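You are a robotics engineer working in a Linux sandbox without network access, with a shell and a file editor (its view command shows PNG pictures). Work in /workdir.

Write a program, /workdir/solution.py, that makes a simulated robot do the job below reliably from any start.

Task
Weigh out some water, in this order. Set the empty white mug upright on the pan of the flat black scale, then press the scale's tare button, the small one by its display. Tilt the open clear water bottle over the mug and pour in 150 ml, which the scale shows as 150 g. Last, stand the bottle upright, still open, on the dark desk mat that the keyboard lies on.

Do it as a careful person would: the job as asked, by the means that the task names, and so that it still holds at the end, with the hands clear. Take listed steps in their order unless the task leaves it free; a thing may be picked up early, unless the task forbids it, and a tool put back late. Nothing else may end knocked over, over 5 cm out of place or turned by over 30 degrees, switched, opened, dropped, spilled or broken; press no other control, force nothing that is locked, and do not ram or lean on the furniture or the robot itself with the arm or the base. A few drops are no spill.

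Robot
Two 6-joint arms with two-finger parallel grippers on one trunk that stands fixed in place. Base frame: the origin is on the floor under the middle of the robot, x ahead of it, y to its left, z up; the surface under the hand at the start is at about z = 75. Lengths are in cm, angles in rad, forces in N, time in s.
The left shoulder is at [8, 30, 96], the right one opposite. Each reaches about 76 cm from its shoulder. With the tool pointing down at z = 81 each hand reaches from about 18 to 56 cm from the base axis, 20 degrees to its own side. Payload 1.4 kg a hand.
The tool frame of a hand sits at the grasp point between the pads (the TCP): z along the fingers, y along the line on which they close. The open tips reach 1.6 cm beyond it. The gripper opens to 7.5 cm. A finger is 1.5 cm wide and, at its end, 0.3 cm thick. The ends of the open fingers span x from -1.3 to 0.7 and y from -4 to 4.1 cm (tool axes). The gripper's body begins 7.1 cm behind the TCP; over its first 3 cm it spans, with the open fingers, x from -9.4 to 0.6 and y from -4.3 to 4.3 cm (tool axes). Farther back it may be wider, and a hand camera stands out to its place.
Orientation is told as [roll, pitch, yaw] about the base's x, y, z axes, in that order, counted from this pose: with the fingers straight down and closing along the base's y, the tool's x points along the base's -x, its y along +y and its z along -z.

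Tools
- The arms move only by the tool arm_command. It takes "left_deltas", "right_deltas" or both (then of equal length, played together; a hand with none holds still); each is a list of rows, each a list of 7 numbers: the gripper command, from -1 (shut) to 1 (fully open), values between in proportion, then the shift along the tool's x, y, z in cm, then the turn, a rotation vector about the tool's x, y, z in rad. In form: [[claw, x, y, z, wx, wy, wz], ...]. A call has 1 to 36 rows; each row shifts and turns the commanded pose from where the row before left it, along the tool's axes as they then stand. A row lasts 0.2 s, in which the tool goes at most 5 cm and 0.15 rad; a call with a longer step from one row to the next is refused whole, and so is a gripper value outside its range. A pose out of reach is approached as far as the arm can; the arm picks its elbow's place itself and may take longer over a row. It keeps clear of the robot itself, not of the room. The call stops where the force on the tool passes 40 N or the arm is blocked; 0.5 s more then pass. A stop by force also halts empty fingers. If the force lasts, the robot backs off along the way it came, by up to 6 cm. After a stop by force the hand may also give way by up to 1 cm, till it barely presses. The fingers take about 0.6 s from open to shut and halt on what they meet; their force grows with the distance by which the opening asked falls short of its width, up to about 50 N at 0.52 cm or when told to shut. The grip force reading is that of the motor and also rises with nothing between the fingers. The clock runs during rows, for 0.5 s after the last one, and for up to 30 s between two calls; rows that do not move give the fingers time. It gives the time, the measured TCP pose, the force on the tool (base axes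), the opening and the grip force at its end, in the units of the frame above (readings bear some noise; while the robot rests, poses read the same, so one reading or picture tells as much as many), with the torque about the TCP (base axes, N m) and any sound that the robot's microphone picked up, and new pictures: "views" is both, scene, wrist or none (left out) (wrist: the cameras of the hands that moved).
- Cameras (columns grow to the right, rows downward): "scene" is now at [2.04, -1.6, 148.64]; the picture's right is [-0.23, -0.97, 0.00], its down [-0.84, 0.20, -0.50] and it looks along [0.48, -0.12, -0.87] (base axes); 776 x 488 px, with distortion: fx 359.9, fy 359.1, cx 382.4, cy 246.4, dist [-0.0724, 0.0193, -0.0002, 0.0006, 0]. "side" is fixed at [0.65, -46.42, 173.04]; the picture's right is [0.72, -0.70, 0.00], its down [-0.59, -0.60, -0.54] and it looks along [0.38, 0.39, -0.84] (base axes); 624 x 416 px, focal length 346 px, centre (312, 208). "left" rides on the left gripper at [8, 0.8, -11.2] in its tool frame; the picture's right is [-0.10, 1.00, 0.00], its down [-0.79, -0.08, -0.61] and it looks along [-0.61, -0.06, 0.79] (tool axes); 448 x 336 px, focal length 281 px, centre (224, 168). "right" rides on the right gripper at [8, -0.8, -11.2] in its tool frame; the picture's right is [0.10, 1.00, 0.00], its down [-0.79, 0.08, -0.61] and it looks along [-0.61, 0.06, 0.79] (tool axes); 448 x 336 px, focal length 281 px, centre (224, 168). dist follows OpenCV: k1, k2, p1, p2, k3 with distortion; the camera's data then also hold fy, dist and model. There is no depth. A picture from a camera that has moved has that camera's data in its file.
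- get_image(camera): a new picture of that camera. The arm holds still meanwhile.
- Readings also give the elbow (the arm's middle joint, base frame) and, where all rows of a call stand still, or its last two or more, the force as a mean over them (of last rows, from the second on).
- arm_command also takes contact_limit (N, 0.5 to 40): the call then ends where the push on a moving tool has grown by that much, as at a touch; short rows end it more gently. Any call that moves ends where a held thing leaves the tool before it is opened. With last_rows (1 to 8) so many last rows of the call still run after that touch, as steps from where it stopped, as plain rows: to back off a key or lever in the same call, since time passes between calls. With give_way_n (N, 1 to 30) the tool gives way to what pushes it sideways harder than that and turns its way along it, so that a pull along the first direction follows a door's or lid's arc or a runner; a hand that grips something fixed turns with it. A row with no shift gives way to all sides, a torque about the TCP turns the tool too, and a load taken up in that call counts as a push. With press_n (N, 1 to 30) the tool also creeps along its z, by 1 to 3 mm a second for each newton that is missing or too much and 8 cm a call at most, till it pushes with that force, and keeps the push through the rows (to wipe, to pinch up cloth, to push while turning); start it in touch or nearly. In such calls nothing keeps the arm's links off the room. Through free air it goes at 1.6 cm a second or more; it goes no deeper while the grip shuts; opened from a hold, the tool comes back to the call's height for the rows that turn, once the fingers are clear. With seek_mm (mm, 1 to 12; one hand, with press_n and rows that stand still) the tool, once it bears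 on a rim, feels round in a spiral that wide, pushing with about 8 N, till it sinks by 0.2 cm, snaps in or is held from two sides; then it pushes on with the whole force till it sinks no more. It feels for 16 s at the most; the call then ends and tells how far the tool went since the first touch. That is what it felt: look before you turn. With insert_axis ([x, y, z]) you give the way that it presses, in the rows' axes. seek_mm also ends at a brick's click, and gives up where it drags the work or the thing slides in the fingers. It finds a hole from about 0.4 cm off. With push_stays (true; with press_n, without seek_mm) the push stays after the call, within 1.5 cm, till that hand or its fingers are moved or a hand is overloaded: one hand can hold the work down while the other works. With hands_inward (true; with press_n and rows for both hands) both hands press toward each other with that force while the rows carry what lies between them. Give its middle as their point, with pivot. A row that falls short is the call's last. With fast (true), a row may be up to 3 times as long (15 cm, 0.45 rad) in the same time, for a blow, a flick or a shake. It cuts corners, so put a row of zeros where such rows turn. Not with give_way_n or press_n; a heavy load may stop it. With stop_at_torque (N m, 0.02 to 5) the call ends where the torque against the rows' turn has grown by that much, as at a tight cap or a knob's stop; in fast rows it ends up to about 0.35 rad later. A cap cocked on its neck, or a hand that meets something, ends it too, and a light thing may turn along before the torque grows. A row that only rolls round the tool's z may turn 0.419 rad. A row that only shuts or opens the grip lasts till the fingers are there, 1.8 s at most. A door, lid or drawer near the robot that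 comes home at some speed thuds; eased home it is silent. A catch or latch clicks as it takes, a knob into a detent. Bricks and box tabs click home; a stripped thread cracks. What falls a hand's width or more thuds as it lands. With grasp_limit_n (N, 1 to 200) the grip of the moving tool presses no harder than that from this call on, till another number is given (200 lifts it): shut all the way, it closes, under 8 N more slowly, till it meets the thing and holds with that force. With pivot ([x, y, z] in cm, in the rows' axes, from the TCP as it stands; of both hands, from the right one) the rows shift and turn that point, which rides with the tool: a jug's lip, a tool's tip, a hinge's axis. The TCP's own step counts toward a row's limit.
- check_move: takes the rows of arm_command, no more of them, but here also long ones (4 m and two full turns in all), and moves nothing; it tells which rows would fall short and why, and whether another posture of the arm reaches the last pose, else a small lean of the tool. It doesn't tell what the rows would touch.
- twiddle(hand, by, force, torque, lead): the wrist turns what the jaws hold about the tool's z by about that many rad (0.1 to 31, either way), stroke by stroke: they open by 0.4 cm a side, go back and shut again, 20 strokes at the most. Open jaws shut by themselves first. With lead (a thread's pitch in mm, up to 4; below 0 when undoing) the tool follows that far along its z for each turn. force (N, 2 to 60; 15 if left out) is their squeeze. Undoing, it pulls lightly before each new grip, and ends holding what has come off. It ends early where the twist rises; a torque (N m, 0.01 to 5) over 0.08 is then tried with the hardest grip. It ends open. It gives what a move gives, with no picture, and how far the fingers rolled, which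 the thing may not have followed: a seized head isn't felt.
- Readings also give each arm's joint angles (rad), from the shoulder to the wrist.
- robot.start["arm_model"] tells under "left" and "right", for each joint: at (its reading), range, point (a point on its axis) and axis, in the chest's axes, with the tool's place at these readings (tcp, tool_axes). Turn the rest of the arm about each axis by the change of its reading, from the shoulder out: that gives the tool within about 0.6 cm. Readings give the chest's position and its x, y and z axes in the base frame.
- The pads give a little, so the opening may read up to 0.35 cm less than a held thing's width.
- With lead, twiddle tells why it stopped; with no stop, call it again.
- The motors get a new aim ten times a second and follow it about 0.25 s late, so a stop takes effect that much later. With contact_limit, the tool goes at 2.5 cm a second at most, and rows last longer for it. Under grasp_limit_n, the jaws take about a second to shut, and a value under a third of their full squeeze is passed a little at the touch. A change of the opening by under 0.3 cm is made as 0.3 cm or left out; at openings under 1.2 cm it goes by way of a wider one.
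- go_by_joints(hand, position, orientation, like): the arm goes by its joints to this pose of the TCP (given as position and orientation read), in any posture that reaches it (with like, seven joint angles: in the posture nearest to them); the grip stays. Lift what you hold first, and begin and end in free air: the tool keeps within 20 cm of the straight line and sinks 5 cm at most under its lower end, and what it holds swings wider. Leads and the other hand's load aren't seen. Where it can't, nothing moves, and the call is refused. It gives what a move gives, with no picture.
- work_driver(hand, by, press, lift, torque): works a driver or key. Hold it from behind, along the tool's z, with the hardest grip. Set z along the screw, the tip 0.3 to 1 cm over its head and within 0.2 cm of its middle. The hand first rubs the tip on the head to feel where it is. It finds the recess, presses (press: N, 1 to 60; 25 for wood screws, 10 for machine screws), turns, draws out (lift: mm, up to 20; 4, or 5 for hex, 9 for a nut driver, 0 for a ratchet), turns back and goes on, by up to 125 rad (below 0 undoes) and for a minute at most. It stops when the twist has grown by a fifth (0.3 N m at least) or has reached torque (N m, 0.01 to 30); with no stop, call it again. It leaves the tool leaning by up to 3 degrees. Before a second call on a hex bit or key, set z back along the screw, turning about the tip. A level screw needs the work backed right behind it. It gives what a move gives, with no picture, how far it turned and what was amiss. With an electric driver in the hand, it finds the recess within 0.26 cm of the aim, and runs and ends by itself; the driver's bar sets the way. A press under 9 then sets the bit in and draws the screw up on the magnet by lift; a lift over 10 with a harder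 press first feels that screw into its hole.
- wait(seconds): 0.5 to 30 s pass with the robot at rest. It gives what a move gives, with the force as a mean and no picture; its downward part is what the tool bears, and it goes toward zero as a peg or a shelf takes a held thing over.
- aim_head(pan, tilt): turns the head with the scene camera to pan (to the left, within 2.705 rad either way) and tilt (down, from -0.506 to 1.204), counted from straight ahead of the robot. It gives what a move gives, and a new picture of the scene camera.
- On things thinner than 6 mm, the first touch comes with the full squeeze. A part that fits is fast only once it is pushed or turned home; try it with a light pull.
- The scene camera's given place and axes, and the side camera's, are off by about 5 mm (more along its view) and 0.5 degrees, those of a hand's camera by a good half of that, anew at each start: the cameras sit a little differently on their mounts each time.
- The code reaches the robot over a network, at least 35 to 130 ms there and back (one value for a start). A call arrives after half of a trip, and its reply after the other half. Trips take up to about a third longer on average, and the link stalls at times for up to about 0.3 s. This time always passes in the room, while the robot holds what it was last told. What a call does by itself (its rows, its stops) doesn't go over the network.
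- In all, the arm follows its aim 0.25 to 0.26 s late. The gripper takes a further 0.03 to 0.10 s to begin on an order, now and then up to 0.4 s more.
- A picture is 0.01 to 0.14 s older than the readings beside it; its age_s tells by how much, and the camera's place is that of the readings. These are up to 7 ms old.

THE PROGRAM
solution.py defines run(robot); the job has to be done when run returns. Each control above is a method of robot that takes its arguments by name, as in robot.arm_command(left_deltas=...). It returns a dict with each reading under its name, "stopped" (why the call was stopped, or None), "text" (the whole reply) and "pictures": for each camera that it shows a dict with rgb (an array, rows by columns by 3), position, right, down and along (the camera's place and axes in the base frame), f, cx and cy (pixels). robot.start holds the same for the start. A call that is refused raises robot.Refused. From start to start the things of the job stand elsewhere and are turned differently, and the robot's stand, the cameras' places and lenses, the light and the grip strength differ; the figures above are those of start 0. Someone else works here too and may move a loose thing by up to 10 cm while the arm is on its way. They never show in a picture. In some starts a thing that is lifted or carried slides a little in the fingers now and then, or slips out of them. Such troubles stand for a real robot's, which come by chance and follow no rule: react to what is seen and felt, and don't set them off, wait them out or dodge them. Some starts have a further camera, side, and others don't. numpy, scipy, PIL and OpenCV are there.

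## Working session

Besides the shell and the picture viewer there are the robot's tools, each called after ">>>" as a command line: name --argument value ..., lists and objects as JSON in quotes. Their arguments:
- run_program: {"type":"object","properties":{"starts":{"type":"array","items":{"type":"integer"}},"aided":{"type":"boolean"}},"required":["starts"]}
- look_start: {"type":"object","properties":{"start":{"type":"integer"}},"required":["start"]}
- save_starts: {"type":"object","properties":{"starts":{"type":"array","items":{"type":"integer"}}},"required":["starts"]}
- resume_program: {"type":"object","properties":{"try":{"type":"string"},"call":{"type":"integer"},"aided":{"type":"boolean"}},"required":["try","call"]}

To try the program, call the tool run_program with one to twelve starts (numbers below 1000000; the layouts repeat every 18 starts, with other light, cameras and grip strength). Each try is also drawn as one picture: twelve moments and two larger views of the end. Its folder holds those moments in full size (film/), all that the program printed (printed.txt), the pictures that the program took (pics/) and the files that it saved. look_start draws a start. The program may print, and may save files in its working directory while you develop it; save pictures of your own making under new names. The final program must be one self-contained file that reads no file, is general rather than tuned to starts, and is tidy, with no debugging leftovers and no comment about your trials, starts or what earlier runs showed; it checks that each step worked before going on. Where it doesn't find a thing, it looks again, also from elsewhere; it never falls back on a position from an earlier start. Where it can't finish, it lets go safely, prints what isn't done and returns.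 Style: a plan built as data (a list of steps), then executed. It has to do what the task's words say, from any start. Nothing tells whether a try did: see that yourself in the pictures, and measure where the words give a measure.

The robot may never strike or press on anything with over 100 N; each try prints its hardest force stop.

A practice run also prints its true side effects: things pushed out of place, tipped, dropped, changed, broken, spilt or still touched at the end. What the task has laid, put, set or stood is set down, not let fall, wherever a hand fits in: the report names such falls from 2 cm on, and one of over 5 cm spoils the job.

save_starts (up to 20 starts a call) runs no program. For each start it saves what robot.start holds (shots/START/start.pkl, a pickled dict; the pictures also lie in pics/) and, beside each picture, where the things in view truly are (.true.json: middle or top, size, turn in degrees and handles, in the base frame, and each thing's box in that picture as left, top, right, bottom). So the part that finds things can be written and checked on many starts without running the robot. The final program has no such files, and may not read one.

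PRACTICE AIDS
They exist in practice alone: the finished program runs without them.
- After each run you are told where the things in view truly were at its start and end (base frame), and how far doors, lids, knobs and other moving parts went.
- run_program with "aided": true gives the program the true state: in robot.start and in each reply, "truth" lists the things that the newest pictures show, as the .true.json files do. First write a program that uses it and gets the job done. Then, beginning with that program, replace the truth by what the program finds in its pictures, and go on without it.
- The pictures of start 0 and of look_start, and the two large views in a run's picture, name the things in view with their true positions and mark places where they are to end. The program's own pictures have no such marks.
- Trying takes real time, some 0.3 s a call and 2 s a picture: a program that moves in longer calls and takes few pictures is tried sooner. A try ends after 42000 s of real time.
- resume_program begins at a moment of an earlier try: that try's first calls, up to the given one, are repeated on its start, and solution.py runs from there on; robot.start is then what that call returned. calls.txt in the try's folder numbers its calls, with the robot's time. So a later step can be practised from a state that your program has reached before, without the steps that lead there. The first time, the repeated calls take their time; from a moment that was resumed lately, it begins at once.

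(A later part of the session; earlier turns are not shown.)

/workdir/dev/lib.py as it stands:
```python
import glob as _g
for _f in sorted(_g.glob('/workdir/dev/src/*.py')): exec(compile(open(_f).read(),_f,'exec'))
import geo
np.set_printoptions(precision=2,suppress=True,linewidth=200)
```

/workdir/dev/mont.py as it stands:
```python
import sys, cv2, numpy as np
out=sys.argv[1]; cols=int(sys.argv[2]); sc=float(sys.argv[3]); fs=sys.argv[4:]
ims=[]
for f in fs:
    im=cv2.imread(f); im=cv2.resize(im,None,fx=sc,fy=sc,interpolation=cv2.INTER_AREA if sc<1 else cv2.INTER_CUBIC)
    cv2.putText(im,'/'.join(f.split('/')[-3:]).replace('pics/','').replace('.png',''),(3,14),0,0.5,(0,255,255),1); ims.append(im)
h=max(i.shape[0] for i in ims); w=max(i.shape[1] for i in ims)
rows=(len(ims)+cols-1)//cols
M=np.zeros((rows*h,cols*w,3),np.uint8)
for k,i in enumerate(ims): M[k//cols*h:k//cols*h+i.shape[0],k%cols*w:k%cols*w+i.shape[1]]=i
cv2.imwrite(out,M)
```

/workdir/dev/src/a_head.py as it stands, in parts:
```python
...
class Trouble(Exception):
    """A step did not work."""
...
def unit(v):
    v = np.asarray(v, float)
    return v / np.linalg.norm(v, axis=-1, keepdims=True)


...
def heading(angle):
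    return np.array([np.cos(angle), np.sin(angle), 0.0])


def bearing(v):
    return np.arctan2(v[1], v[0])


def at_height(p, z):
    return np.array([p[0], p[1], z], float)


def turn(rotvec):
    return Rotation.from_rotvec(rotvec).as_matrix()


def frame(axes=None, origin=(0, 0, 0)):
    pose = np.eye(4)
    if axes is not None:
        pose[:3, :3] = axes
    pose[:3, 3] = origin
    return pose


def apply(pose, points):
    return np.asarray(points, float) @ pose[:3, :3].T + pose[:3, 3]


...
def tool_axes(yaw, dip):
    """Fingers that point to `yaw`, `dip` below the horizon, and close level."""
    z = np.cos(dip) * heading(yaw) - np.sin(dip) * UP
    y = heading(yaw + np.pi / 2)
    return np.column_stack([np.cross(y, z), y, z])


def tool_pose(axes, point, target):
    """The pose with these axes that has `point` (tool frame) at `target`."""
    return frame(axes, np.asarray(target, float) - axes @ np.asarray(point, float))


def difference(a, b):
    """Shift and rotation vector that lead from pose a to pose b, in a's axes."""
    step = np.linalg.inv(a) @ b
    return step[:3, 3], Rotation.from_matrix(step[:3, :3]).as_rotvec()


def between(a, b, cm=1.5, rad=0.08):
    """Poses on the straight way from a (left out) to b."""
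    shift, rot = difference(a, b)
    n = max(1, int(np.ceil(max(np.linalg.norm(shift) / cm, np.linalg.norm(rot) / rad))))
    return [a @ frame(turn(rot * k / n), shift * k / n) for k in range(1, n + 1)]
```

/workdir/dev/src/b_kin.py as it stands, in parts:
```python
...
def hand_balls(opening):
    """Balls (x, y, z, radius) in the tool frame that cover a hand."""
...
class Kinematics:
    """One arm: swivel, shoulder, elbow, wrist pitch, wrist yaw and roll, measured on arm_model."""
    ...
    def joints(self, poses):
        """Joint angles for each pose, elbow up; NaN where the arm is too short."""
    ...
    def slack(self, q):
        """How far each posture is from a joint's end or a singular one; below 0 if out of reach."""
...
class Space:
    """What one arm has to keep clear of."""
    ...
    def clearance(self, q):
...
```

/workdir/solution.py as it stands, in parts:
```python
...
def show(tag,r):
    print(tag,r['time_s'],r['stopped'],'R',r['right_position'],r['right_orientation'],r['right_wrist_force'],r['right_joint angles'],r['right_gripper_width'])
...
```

```bash
cd /workdir/dev; cat > src/c_motion.py <<'E'

# ---------------------------------------------------------------- paths

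MIN_SLACK = 0.06


def joint_line(a, b, step=0.05):
    return np.linspace(a, b, 2 + int(np.abs(b - a).max() / step))


def find_path(start, goal, passable, sample, tries=600):
    """Corners of a way between two points of a search space, by two trees that grow together."""
    if passable(start, goal):
        return [start, goal]
    rng = np.random.default_rng(0)
    trees = [[(start, None)], [(goal, None)]]

    def grow(tree, point, reach):
        near = min(range(len(tree)), key=lambda i: np.linalg.norm(tree[i][0] - point))
        origin = tree[near][0]
        point = origin + (point - origin) * min(1, reach / (np.linalg.norm(point - origin) + 1e-9))
        if not passable(origin, point):
            return False
        tree.append((point, near))
        return True

    def branch(tree):
        points, index = [], len(tree) - 1
        while index is not None:
            point, index = tree[index]
            points.append(point)
        return points

    for k in range(tries):
        one, other = trees[k % 2], trees[1 - k % 2]
        if grow(one, sample(rng), rng.uniform(0.2, 1.0)) and grow(other, one[-1][0], np.inf):
            corners = branch(trees[0])[::-1] + branch(trees[1])[1:]
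            for _ in range(30):
                fine = np.concatenate([np.linspace(a, b, 4)[:-1] for a, b in zip(corners, corners[1:])] + [[goal]])
                i, j = np.sort(rng.choice(len(fine), 2, replace=False))
                if i // 3 < (j - 1) // 3 and passable(fine[i], fine[j]):
                    corners = corners[:(i + 2) // 3] + [fine[i], fine[j]] + corners[j // 3 + 1:]
            return corners
    return None


def plan_way(space, start, goal, to_joints, sample, margin):
    """Joint angles along a free way.  Near its ends it may be as tight as the ends are."""
    ends = to_joints(np.array([start, goal]))
    tight, stiff = space.clearance(ends) - 0.3, space.arm.slack(ends) - 0.02
    if not np.isfinite(ends).all():
        return None

    def passable(a, b):
        points = joint_line(a, b)
        away = np.linalg.norm(points[:, None] - np.array([start, goal]), axis=-1)
        q = to_joints(points)
        return bool((space.arm.slack(q) >= np.minimum(MIN_SLACK, (stiff + 0.3 * away).min(1))).all()
                    and (space.clearance(q) >= np.minimum(margin, (tight + 4 * away).min(1))).all())

    corners = find_path(start, goal, passable, sample)
    if corners is None:
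        return None
    return to_joints(np.concatenate([joint_line(a, b) for a, b in zip(corners, corners[1:])]))


# ---------------------------------------------------------------- the robot

class Hand:
    """One arm with its gripper and camera."""

    def __init__(self, rig, name):
        self.rig, self.name = rig, name
        self.arm = Kinematics(rig.reading["arm_model"][name], np.array(rig.reading["chest position"]))
        self.opening = 7.5          # the opening last asked for
        self.load = None            # balls of what it holds, in the tool frame

    def read(self, what):
        return np.array(self.rig.reading[f"{self.name}_{what}"])

    @property
    def pose(self):
        axes = Rotation.from_euler("xyz", self.read("orientation")).as_matrix() @ np.diag([-1.0, 1, -1])
        return frame(axes, self.read("position"))

    @property
    def q(self):
        return self.arm.joints(self.pose)[0]

    @property
    def width(self):
        return float(self.read("gripper_width"))

    def shape(self, opening=None):
        balls = hand_balls(self.width if opening is None else opening)
        return balls if self.load is None else np.vstack([balls, self.load])

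    def balls(self):
        centres, radii = self.arm.balls(self.q, self.shape())
        return centres[0], radii

    def space(self, columns=(), shape=None, floor=DESK_Z):
        other = next(hand for hand in self.rig.hands.values() if hand is not self)
        centres, radii = other.balls()
        return Space(self.arm, self.shape() if shape is None else shape, list(columns), (centres[None], radii), floor)

    def send(self, steps, **options):
        """Play (shift, rotation vector) steps; tells whether they ran to their end."""
        claw = float(np.clip(self.opening / 3.75 - 1, -1, 1))
        rows = [[claw, *map(float, shift), *map(float, rot)] for shift, rot in steps]
        for k in range(0, len(rows), 36):
            if self.rig.call("arm_command", **{f"{self.name}_deltas": rows[k:k + 36]}, **options)["stopped"]:
                return False
        return True

    def grip(self, opening, **options):
        self.opening = opening
        self.send([(np.zeros(3), np.zeros(3))] * 2, **options)

    def follow(self, poses, speed=1.0, **options):
        """Go through these poses, easing in and out; speed 1 is 15 cm or 0.6 rad a second."""
        poses = [self.pose, *poses]
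        steps = [difference(a, b) for a, b in zip(poses, poses[1:])]
        cost = [max(np.linalg.norm(s) / 3.0, np.linalg.norm(r) / 0.12, 1e-6) / speed for s, r in steps]
        marks = np.concatenate([[0], np.cumsum(cost)])
        n = int(np.ceil(marks[-1] + min(2.0, marks[-1])))
        pace = np.minimum(np.minimum(np.arange(1, n + 1), np.arange(n, 0, -1)), 3)
        aims = [poses[0]]
        for mark in np.cumsum(pace) / pace.sum() * marks[-1]:
            k = min(np.searchsorted(marks, mark) - 1, len(steps) - 1)
            part = (mark - marks[k]) / cost[k]
            aims.append(poses[k] @ frame(turn(steps[k][1] * part), steps[k][0] * part))
        return self.send([difference(a, b) for a, b in zip(aims, aims[1:])], **options)

    def settle(self, goal, within=0.25):
        """Make up for the sag and friction of the joints."""
        for _ in range(3):
            shift, rot = difference(self.pose, goal)
            if np.linalg.norm(shift) < within and np.linalg.norm(rot) < within / 10:
                return
            if np.linalg.norm(shift) > 4 or not self.follow([goal], 0.5):
                raise Trouble(f"the {self.name} hand did not get where it should")

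    def move(self, poses, speed=1.0, within=0.6):
        if not self.follow(poses, speed):
            raise Trouble(f"the {self.name} hand was stopped: {self.rig.reading['stopped']}")
        self.settle(poses[-1], within)

    def line(self, goal, speed=0.6, within=0.25):
        self.move(between(self.pose, goal), speed, within)

    def travel(self, goal, space, within=0.6):
        """Take the empty hand to a pose round whatever stands in the way."""
        start, end = self.q, self.arm.joints(goal)[0]
        low = np.maximum(np.minimum(start, end) - 0.8, self.arm.low)
        high = np.minimum(np.maximum(start, end) + 0.8, self.arm.high)
        for margin in (4.0, 2.5, 1.5):
            way = plan_way(space, start, end, lambda q: q, lambda rng: rng.uniform(low, high), margin)
            if way is not None:
                return self.move(list(self.arm.poses(way)), 1.0, within)
        raise Trouble(f"the {self.name} hand finds no free way")


class Rig:
    """The robot with its latest readings."""

    def __init__(self, robot):
        self.robot, self.reading = robot, dict(robot.start)
        self.room_cameras = [name for name in ("scene", "side") if name in robot.start["pictures"]]
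        self.hands = {name: Hand(self, name) for name in HANDS}

    def call(self, tool, **arguments):
        try:
            reply = getattr(self.robot, tool)(**arguments)
        except self.robot.Refused as refusal:
            raise Trouble(f"{tool} was refused: {refusal}") from refusal
        self.reading.update(reply)
        return reply

    def wait(self, seconds):
        self.call("wait", seconds=seconds)

    def look(self, camera):
        return View(self.call("get_image", camera=camera)["pictures"][camera])

E
cat > src/d_view.py <<'E'

# ---------------------------------------------------------------- pictures

class View:
    """A picture with its camera."""

    def __init__(self, picture):
        self.rgb = np.ascontiguousarray(picture["rgb"])
        self.pose = frame(np.column_stack([picture[k] for k in ("right", "down", "along")]), picture["position"])
        self.focal = np.array([picture["f"], picture.get("fy", picture["f"])])
        self.centre = np.array([picture["cx"], picture["cy"]]) - 0.5
        self.dist = np.array(picture.get("dist", np.zeros(5)), float)

    @property
    def eye(self):
        return self.pose[:3, 3]

    def depth(self, points):
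        return (np.asarray(points, float) - self.eye) @ self.pose[:3, 2]

    def project(self, points):
        local = (np.asarray(points, float) - self.eye) @ self.pose[:3, :3]
        x, y = np.moveaxis(local[..., :2] / np.maximum(local[..., 2:], 1e-3), -1, 0)
        k1, k2, p1, p2, _ = self.dist
        r2 = np.minimum(x * x + y * y, 3)
        gain = 1 + k1 * r2 + k2 * r2 * r2
        bent = [x * gain + 2 * p1 * x * y + p2 * (r2 + 2 * x * x), y * gain + p1 * (r2 + 2 * y * y) + 2 * p2 * x * y]
        return np.stack(bent, -1) * self.focal + self.centre

    def rays(self, pixels):
        flat = ((np.asarray(pixels, float) - self.centre) / self.focal).reshape(-1, 1, 2)
        flat = cv2.undistortPoints(flat, np.eye(3), self.dist).reshape(np.shape(pixels))
        return unit(np.concatenate([flat, np.ones_like(flat[..., :1])], -1) @ self.pose[:3, :3].T)

    def on_level(self, pixels, z):
        rays = self.rays(pixels)
        return self.eye + rays * ((z - self.eye[2]) / rays[..., 2:])

    def inside(self, pixels, border=0):
        size = np.array(self.rgb.shape[1::-1]) - 1
        return ((pixels >= border) & (pixels <= size - border)).all(-1)

    def sample(self, image, points):
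        """The values of `image` where these points show."""
        pixels = np.clip(self.project(points), -1e4, 1e4).astype(np.float32)
        flat = pixels.reshape(-1, pixels.shape[-2], 2)
        values = cv2.remap(image, flat, None, cv2.INTER_LINEAR)
        return values.reshape(pixels.shape[:-1] + image.shape[2:])

E
cat > build.sh <<'E'
#!/bin/bash
# build.sh [extra dev file]: concatenate the parts into solution.py
cd /workdir/dev; cat src/*.py $@ > ../solution.py; python3 -m py_compile ../solution.py && wc -l ../solution.py
E
chmod +x build.sh
cat > devtools.py <<'E'

# ---- development only
import pickle, sys, time, traceback
np.set_printoptions(precision=2,suppress=True,linewidth=200)
_log=open('log.txt','w'); _n=[0]
def log(*a): print(*a,file=_log,flush=True)
_call=Rig.call
def _logged(self,tool,**k):
    r=_call(self,tool,**k); _n[0]+=1
    if r.get('pictures'):
        d={a:b for a,b in self.reading.items() if a not in('arm_model',)}; d['tag']=getattr(self,'tag','')
        pickle.dump(d,open(f"shot_{_n[0]:03d}_{'_'.join(r['pictures'])}.pkl",'wb'))
    if r.get('stopped') or 'reach' in r['text'] or 'sound' in r['text'] or 'heard' in r['text']:
        log('   call',_n[0],tool,r.get('stopped'),[l for l in r['text'].split('\n') if not any(l.startswith(p) for p in('left_','right_','chest','time','head','left joints','right joints'))])
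    return r
Rig.call=_logged
def true(rig,name):
    for t in rig.reading.get('truth',[]):
        if t['name']==name: return t
def cam_in_tool(hand,picture):
    return np.linalg.inv(hand.pose)@View(picture).pose
E
cat > exp1.py <<'E'

def rise(hand,top=101.):
    T=hand.pose; poses=[]; out=unit(at_height(T[:3,3]-hand.arm.base,0)); ax=np.cross(out,UP)
    for z in np.arange(T[2,3]+1,top+.5,1.):
        for a in np.arange(0,1,.02):
            P=frame(turn(ax*a)@T[:3,:3],at_height(T[:3,3],z)+out*a*6)
            if hand.arm.slack(hand.arm.joints(P))[0]>.1: poses.append(P); break
    hand.move(poses,.7)
def aim(hand,C,space,target,dist,az,el,px=(224,100)):
    eye=np.array(target)+dist*(np.cos(el)*heading(az)+np.sin(el)*UP); d=unit(np.array(target)-eye)
    ray=C[:3,:3]@unit([(px[0]-224)/281.2,(px[1]-168)/281.2,1]); best=None
    base=Rotation.align_vectors([d],[ray])[0].as_matrix()
    P=np.array([tool_pose(turn(d*s)@base,C[:3,3],eye) for s in np.arange(-np.pi,np.pi,.1)])
    q=hand.arm.joints(P); sc=np.minimum(hand.arm.slack(q)*20,space.clearance(q)); sc=np.minimum(sc,4)+.5*np.abs(P[:,2,1])*-1
    k=np.argmax(sc); return P[k],sc[k]
def run(robot):
    rig=Rig(robot); L,R=rig.hands['left'],rig.hands['right']
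    C={h.name:cam_in_tool(h,robot.start['pictures'][h.name]) for h in (L,R)}
    pan=np.array(true(rig,'parts scale pan')['top']); mug=np.array(true(rig,'mug')['centre']); bot=np.array(true(rig,'water bottle')['centre'])
    cols=[(mug,7.8,84.5),(bot,3.2,96.3)]
    rise(L); rise(R); log(L.pose,R.pose)
    for h,jobs in((R,[(pan+[-5,0,0],30,180,70),(pan+[-5,0,0],30,230,50),(pan+[-8,0,0],20,230,60),(pan+[-8,0,0],22,200,38),(pan+[-8,0,0],22,270,45),(pan+[-5,0,0],30,270,70),(mug,30,180,65),(mug+[0,0,4],20,200,60),(bot+[0,0,2],33,250,5)]),
                  (L,[(pan+[-5,0,0],36,150,70),(bot+[0,0,2],28,120,10),(bot+[0,0,9],20,130,20)])):
        for tg,d,az,el in jobs:
            sp=h.space(cols,floor=77); P,sc=aim(h,C[h.name],sp,tg,d,np.radians(az),np.radians(el),(224,168) if el<25 else (224,100))
            log(h.name,tg,d,az,el,sc)
            if sc<1: continue
            t=time.process_time(); h.travel(P,sp); log('  ',time.process_time()-t,difference(h.pose,P),h.q); rig.look(h.name)
        h.travel(h.arm.poses([-.9 if h is R else .6,-.3,1.5,1.3,0,0])[0],h.space(cols,floor=77))
    # the hands look at each other
    G=frame(tool_axes(-np.pi/2,np.pi/2-.3),(32,12,104)); 
    G=L.arm.poses([-.7,0.1,1.2,1.2,0,0.])[0]; L.travel(G,L.space(cols,floor=77)); tg=apply(G,(-3,0,-6))
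    for ax in((0,-1,0.),(0,-.7,.7),(-.6,-.8,0)):
        d=G[:3,:3]@unit(ax); sp=R.space(cols,floor=77); P,sc=aim(R,C['right'],sp,tg,32,bearing(d),np.arcsin(d[2]),(224,90)); log('hand',ax,sc)
        if sc>1: R.travel(P,sp); rig.look('right')
    rig.look('scene'); rig.look('side')
E
./build.sh devtools.py exp1.py
```

```text
527 ../solution.py
```

>>> run_program --starts '[4]' --aided true

```text
start 4: the program ran to its end; ended at 81 s after 45 calls; force stops 0; side effects: none; picture: runs/005_start4/film.png
truly, at the start (base frame, cm): mug middle [42.8, -24.7, 79.7], turned 158.0 degrees; parts scale pan top [49.8, -6.0, 76.8], turned -90.0 degrees; parts scale tare button middle [39.4, -11.5, 76.9], slid to -0.0 (shut 0.0, open 0.2); water bottle middle [49.4, 15.1, 85.6], turned -69.0 degrees; desk mat middle [70.9, 31.5, 75.1], turned -93.0 degrees; lid middle [40.0, 30.0, 75.6], turned -90.0 degrees; parts scale middle [48.0, -6.0, 75.9], turned -90.0 degrees; Alt key middle [64.4, 45.6, 76.2], slid to -0.0 (shut 0.0, open 0.2); Menu key middle [63.4, 47.2, 76.1], slid to -0.0 (shut 0.0, open 0.2); FN key middle [62.4, 48.8, 76.1], slid to -0.0 (shut 0.0, open 0.2); space bar middle [67.4, 40.8, 76.2], slid to -0.0 (shut 0.0, open 0.2); left Ctrl key middle [61.3, 50.6, 76.1], slid to -0.0 (shut 0.0, open 0.2); X key middle [65.9, 46.5, 76.4], slid to -0.0 (shut 0.0, open 0.2); Z key middle [64.9, 48.1, 76.4], slid to -0.0 (shut 0.0, open 0.2); C key middle [66.9, 44.9, 76.4], slid to -0.0 (shut 0.0, open 0.2); V key middle [67.9, 43.3, 76.4], slid to -0.0 (shut 0.0, open 0.2)
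truly, at the end (base frame, cm): mug middle [42.8, -24.7, 79.7], turned 158.0 degrees; parts scale pan top [49.8, -6.0, 76.8], turned -90.0 degrees; parts scale tare button middle [39.4, -11.5, 76.9], slid to -0.0 (shut 0.0, open 0.2); water bottle middle [49.4, 15.1, 85.6], turned -69.0 degrees; desk mat middle [70.9, 31.5, 75.1], turned -93.0 degrees; parts scale middle [48.0, -6.0, 75.9], turned -90.0 degrees; lid middle [40.0, 30.0, 75.6], turned -90.0 degrees
truly, parts that move: parts scale tare button slides from 0 (shut) to 2 (open) mm: -0 at the start, -0 to -0 on the way, -0 at the end; Alt key slides from 0 (shut) to 2 (open) mm: -0 at the start, -0 to -0 on the way, -0 at the end; Menu key slides from 0 (shut) to 2 (open) mm: -0 at the start, -0 to -0 on the way, -0 at the end; FN key slides from 0 (shut) to 2 (open) mm: -0 at the start, -0 to -0 on the way, -0 at the end; space bar slides from 0 (shut) to 2 (open) mm: -0 at the start, -0 to -0 on the way, -0 at the end; left Ctrl key slides from 0 (shut) to 2 (open) mm: -0 at the start, -0 to -0 on the way, -0 at the end; X key slides from 0 (shut) to 2 (open) mm: -0 at the start, -0 to -0 on the way, -0 at the end; Z key slides from 0 (shut) to 2 (open) mm: -0 at the start, -0 to -0 on the way, -0 at the end
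```

```bash
cd /workdir; tail -n +8 runs/005_start4/log.txt | cut -c1-200; python3 dev/mont.py dev/m1.png 4 1 $(ls runs/005_start4/pics/*_{left,right}.png | grep -v 000_)
```

```text
right [44.8 -6.  76.8] 30 180 70 3.9372267937179446
   0.010276232000000052 (array([ 0.11, -0.26,  0.17]), array([ 0.01,  0.01, -0.  ])) [0.43 0.68 1.13 1.29 0.16 0.91]
right [44.8 -6.  76.8] 30 230 50 3.9936372889535114
   0.010176041000000025 (array([-0.03, -0.02, -0.05]), array([ 0., -0.,  0.])) [ 0.49  0.33  1.7   0.85  0.08 -0.33]
right [41.8 -6.  76.8] 20 230 60 3.990961613030913
   0.00777483000000001 (array([0.11, 0.  , 0.17]), array([-0.  ,  0.01,  0.  ])) [ 0.61  0.73  1.38  0.92  0.   -0.22]
right [41.8 -6.  76.8] 22 200 38 3.9871381303067377
   0.008945280000000055 (array([0.02, 0.03, 0.09]), array([ 0.,  0., -0.])) [ 0.68  0.31  2.07  0.3  -0.19  0.31]
right [41.8 -6.  76.8] 22 270 45 3.9886050367923236
   0.00852723199999994 (array([ 0.11, -0.14,  0.38]), array([-0.02,  0.  , -0.  ])) [ 0.47  0.52  1.68  0.75  0.31 -0.98]
right [44.8 -6.  76.8] 30 270 70 3.997384245900494
   0.04593982299999999 (array([-0.01, -0.16, -0.11]), array([-0.  ,  0.  ,  0.01])) [0.04 0.68 1.49 1.06 0.76 1.43]
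right [ 42.8 -24.7  79.7] 30 180 65 3.9999546705092244
   0.00972396200000003 (array([ 0.05,  0.09, -0.53]), array([ 0.01, -0.02, -0.02])) [0.13 0.38 1.48 1.29 0.01 0.24]
right [ 42.8 -24.7  83.7] 20 200 60 3.992458538715101
   0.007917728999999984 (array([ 0.02, -0.01,  0.06]), array([-0.  ,  0.  ,  0.01])) [ 0.16  0.44  1.57  1.03 -0.   -0.14]
right [49.4 15.1 87.6] 33 250 5 3.939010552660662
   0.03143993699999992 (array([-0.04,  0.01, -0.13]), array([0., 0., 0.])) [ 0.49  0.37  1.93  0.15  0.5  -0.45]
left [44.8 -6.  76.8] 36 150 70 3.8592719623595237
   0.03435744899999993 (array([-0.04, -0.01,  0.19]), array([-0.,  0., -0.])) [-0.51  0.67  1.01  1.31 -0.38 -1.15]
left [49.4 15.1 87.6] 28 120 10 3.9866870936321765
   0.07436848699999998 (array([-0.11,  0.07, -0.23]), array([ 0.  , -0.01,  0.01])) [ 0.12  0.19  2.04  0.55 -0.65  0.96]
left [49.4 15.1 94.6] 20 130 20 2.7586063681502764
   0.005664288000000073 (array([-0.34,  0.4 , -0.24]), array([-0.01,  0.  , -0.  ])) [-0.2   0.19  1.75  0.7  -0.28  0.59]
hand (0, -1, 0.0) 3.8628103777319183
hand (0, -0.7, 0.7) 3.9836099726989445
hand (-0.6, -0.8, 0) 3.6212529897519485
```

View /workdir/dev/m1.png

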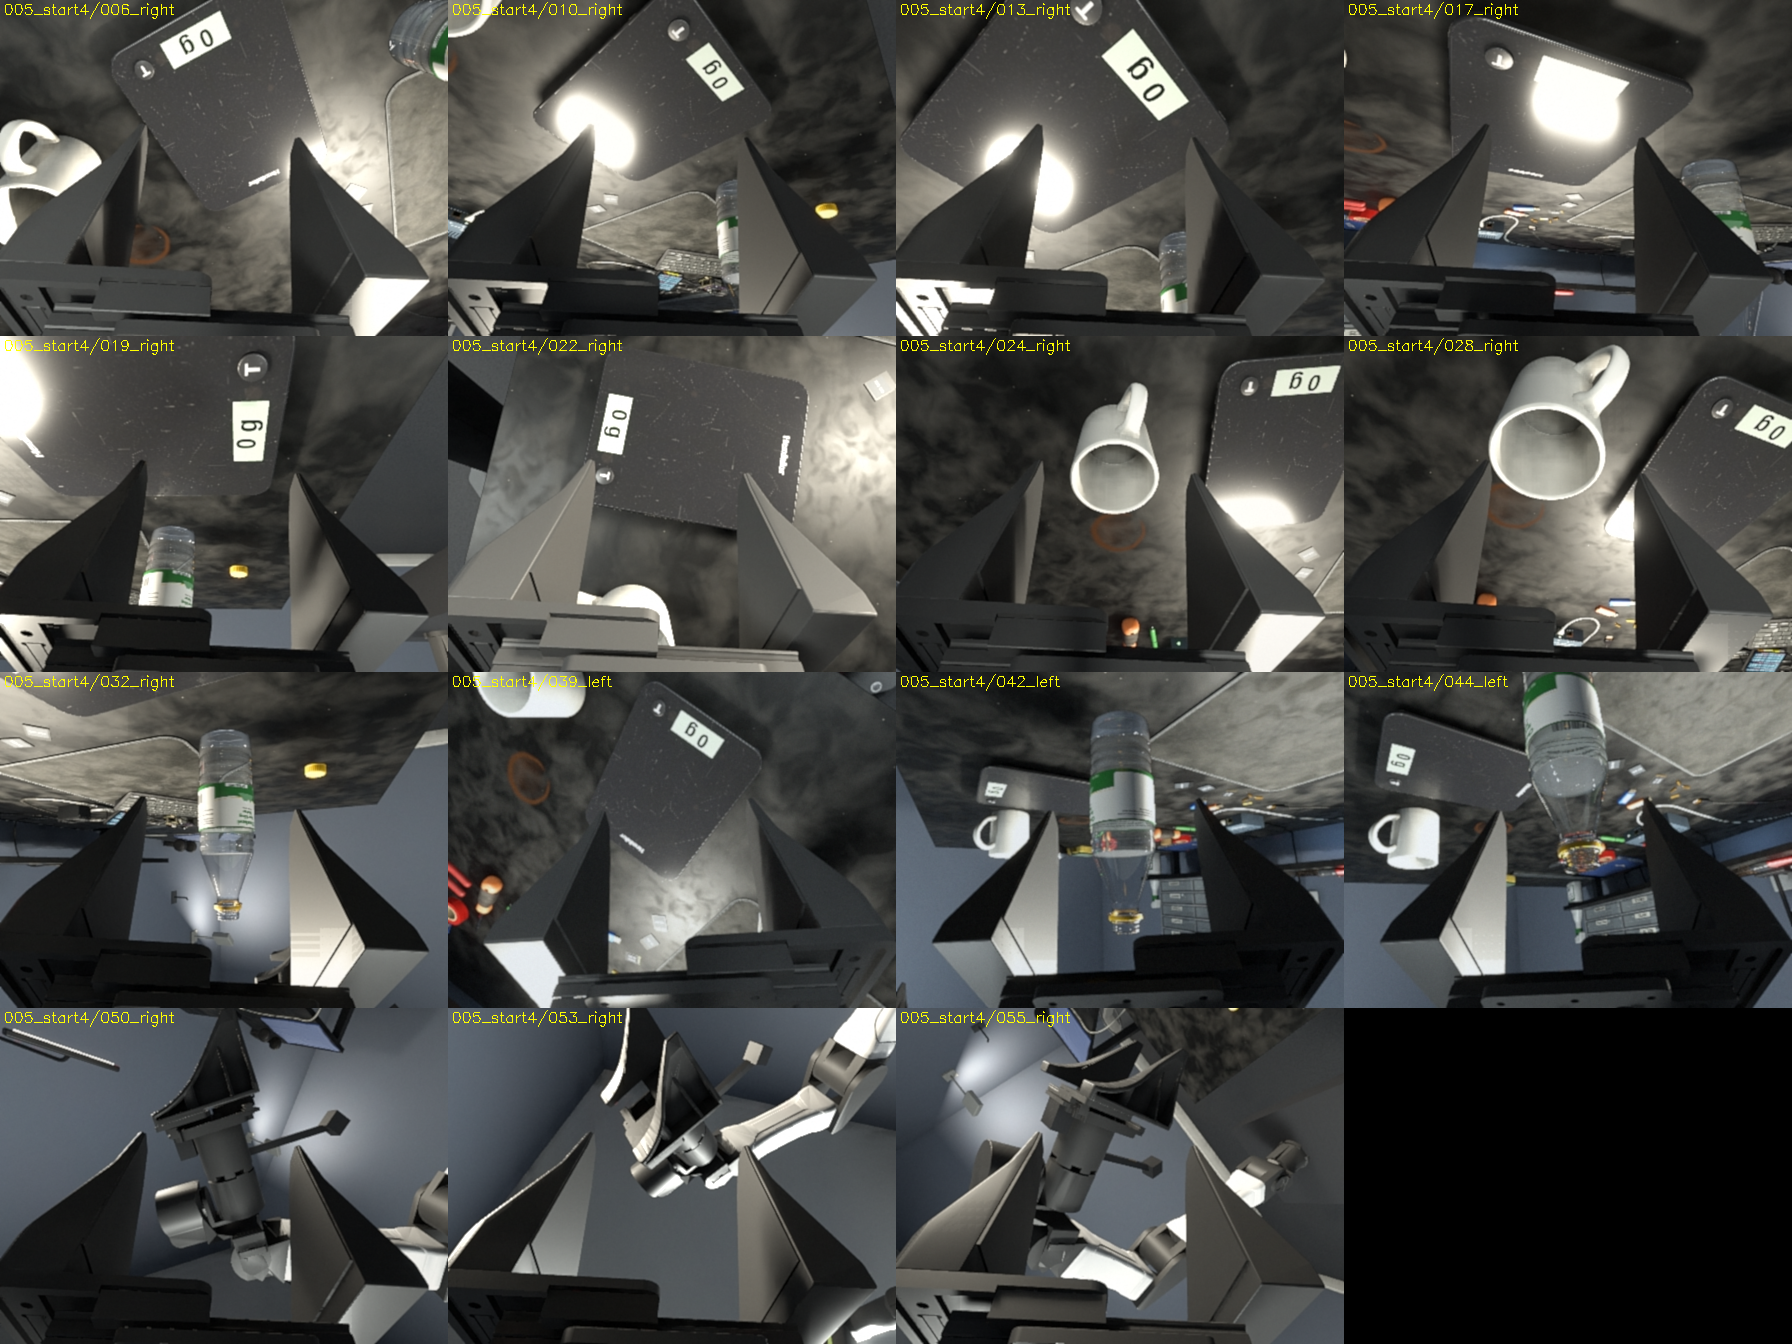

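```bash
cd /workdir/dev; cat >> lib.py <<'E'
import pickle, glob, os, sys, time
def shots(run,cam=None):
    out=[]
    for f in sorted(glob.glob(f'/workdir/runs/{run}*/shot_*.pkl')):
        d=pickle.load(open(f,'rb')); d['file']=f
        if cam is None or cam in d['pictures']: out.append(d)
    return out
def tile(ims,cols,out='m1.png'):
    ims=[np.dstack([i]*3) if i.ndim==2 else i for i in ims]
    h=max(i.shape[0] for i in ims); w=max(i.shape[1] for i in ims); rows=(len(ims)+cols-1)//cols
    M=np.zeros((rows*h,cols*w,3),np.uint8)
    for k,i in enumerate(ims): M[k//cols*h:k//cols*h+i.shape[0],k%cols*w:k%cols*w+i.shape[1]]=i
    cv2.imwrite('/workdir/dev/'+out,M[...,::-1])
def plane(view,o,a,b,ra,rb,k,grid=True,gamma=.7):
    A,B=np.meshgrid(np.arange(*ra,1/k),np.arange(*rb,1/k)); im=view.sample(view.rgb,np.array(o)+A[...,None]*a+B[...,None]*b)
    im=(255*(im/255.)**gamma).astype(np.uint8)
    if grid:
        for i in range(int(np.ceil(ra[0])),int(ra[1])+1):
            for j in range(int(np.ceil(rb[0])),int(rb[1])+1):
                cv2.circle(im,(int(round((i-ra[0])*k)),int(round((j-rb[0])*k))),2 if i%5==0 and j%5==0 else 0,(255,0,0) if i or j else (0,255,0),-1)
    return im
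E
cat > t1.py <<'E'
from lib import *
S=shots('005'); P=lambda d:list(d['pictures'].values())[0]
ims=[]
v=View(P(S[8])); b=np.array([49.4,15.1,75]); a=unit(np.cross(b-v.eye,UP)); ims.append(plane(v,b,a,-UP,(-6,6),(-24,2),28))
v=View(P(S[10])); a=unit(np.cross(b-v.eye,UP)); ims.append(plane(v,b,a,-UP,(-6,6),(-24,2),28))
v=View(P(S[12])); T=geo.pose(S[12],'left'); ims.append(plane(v,apply(T,(0,-4.5,0)),T[:3,0],T[:3,2],(-14,13),(-21,5),28))
M=np.hstack(ims)
v=View(P(S[0])); i2=plane(v,(49.8,-6,76.8),np.array([0,-1,0]),np.array([-1,0,0]),(-12,12),(-12,15),24)
v=View(P(S[5])); i3=plane(v,(49.8,-6,76.8),np.array([0,-1,0]),np.array([-1,0,0]),(-12,12),(-12,15),24)
tile([M,np.hstack([i2,i3])],1)
E
python3 t1.py
```

```text
(no output)
```

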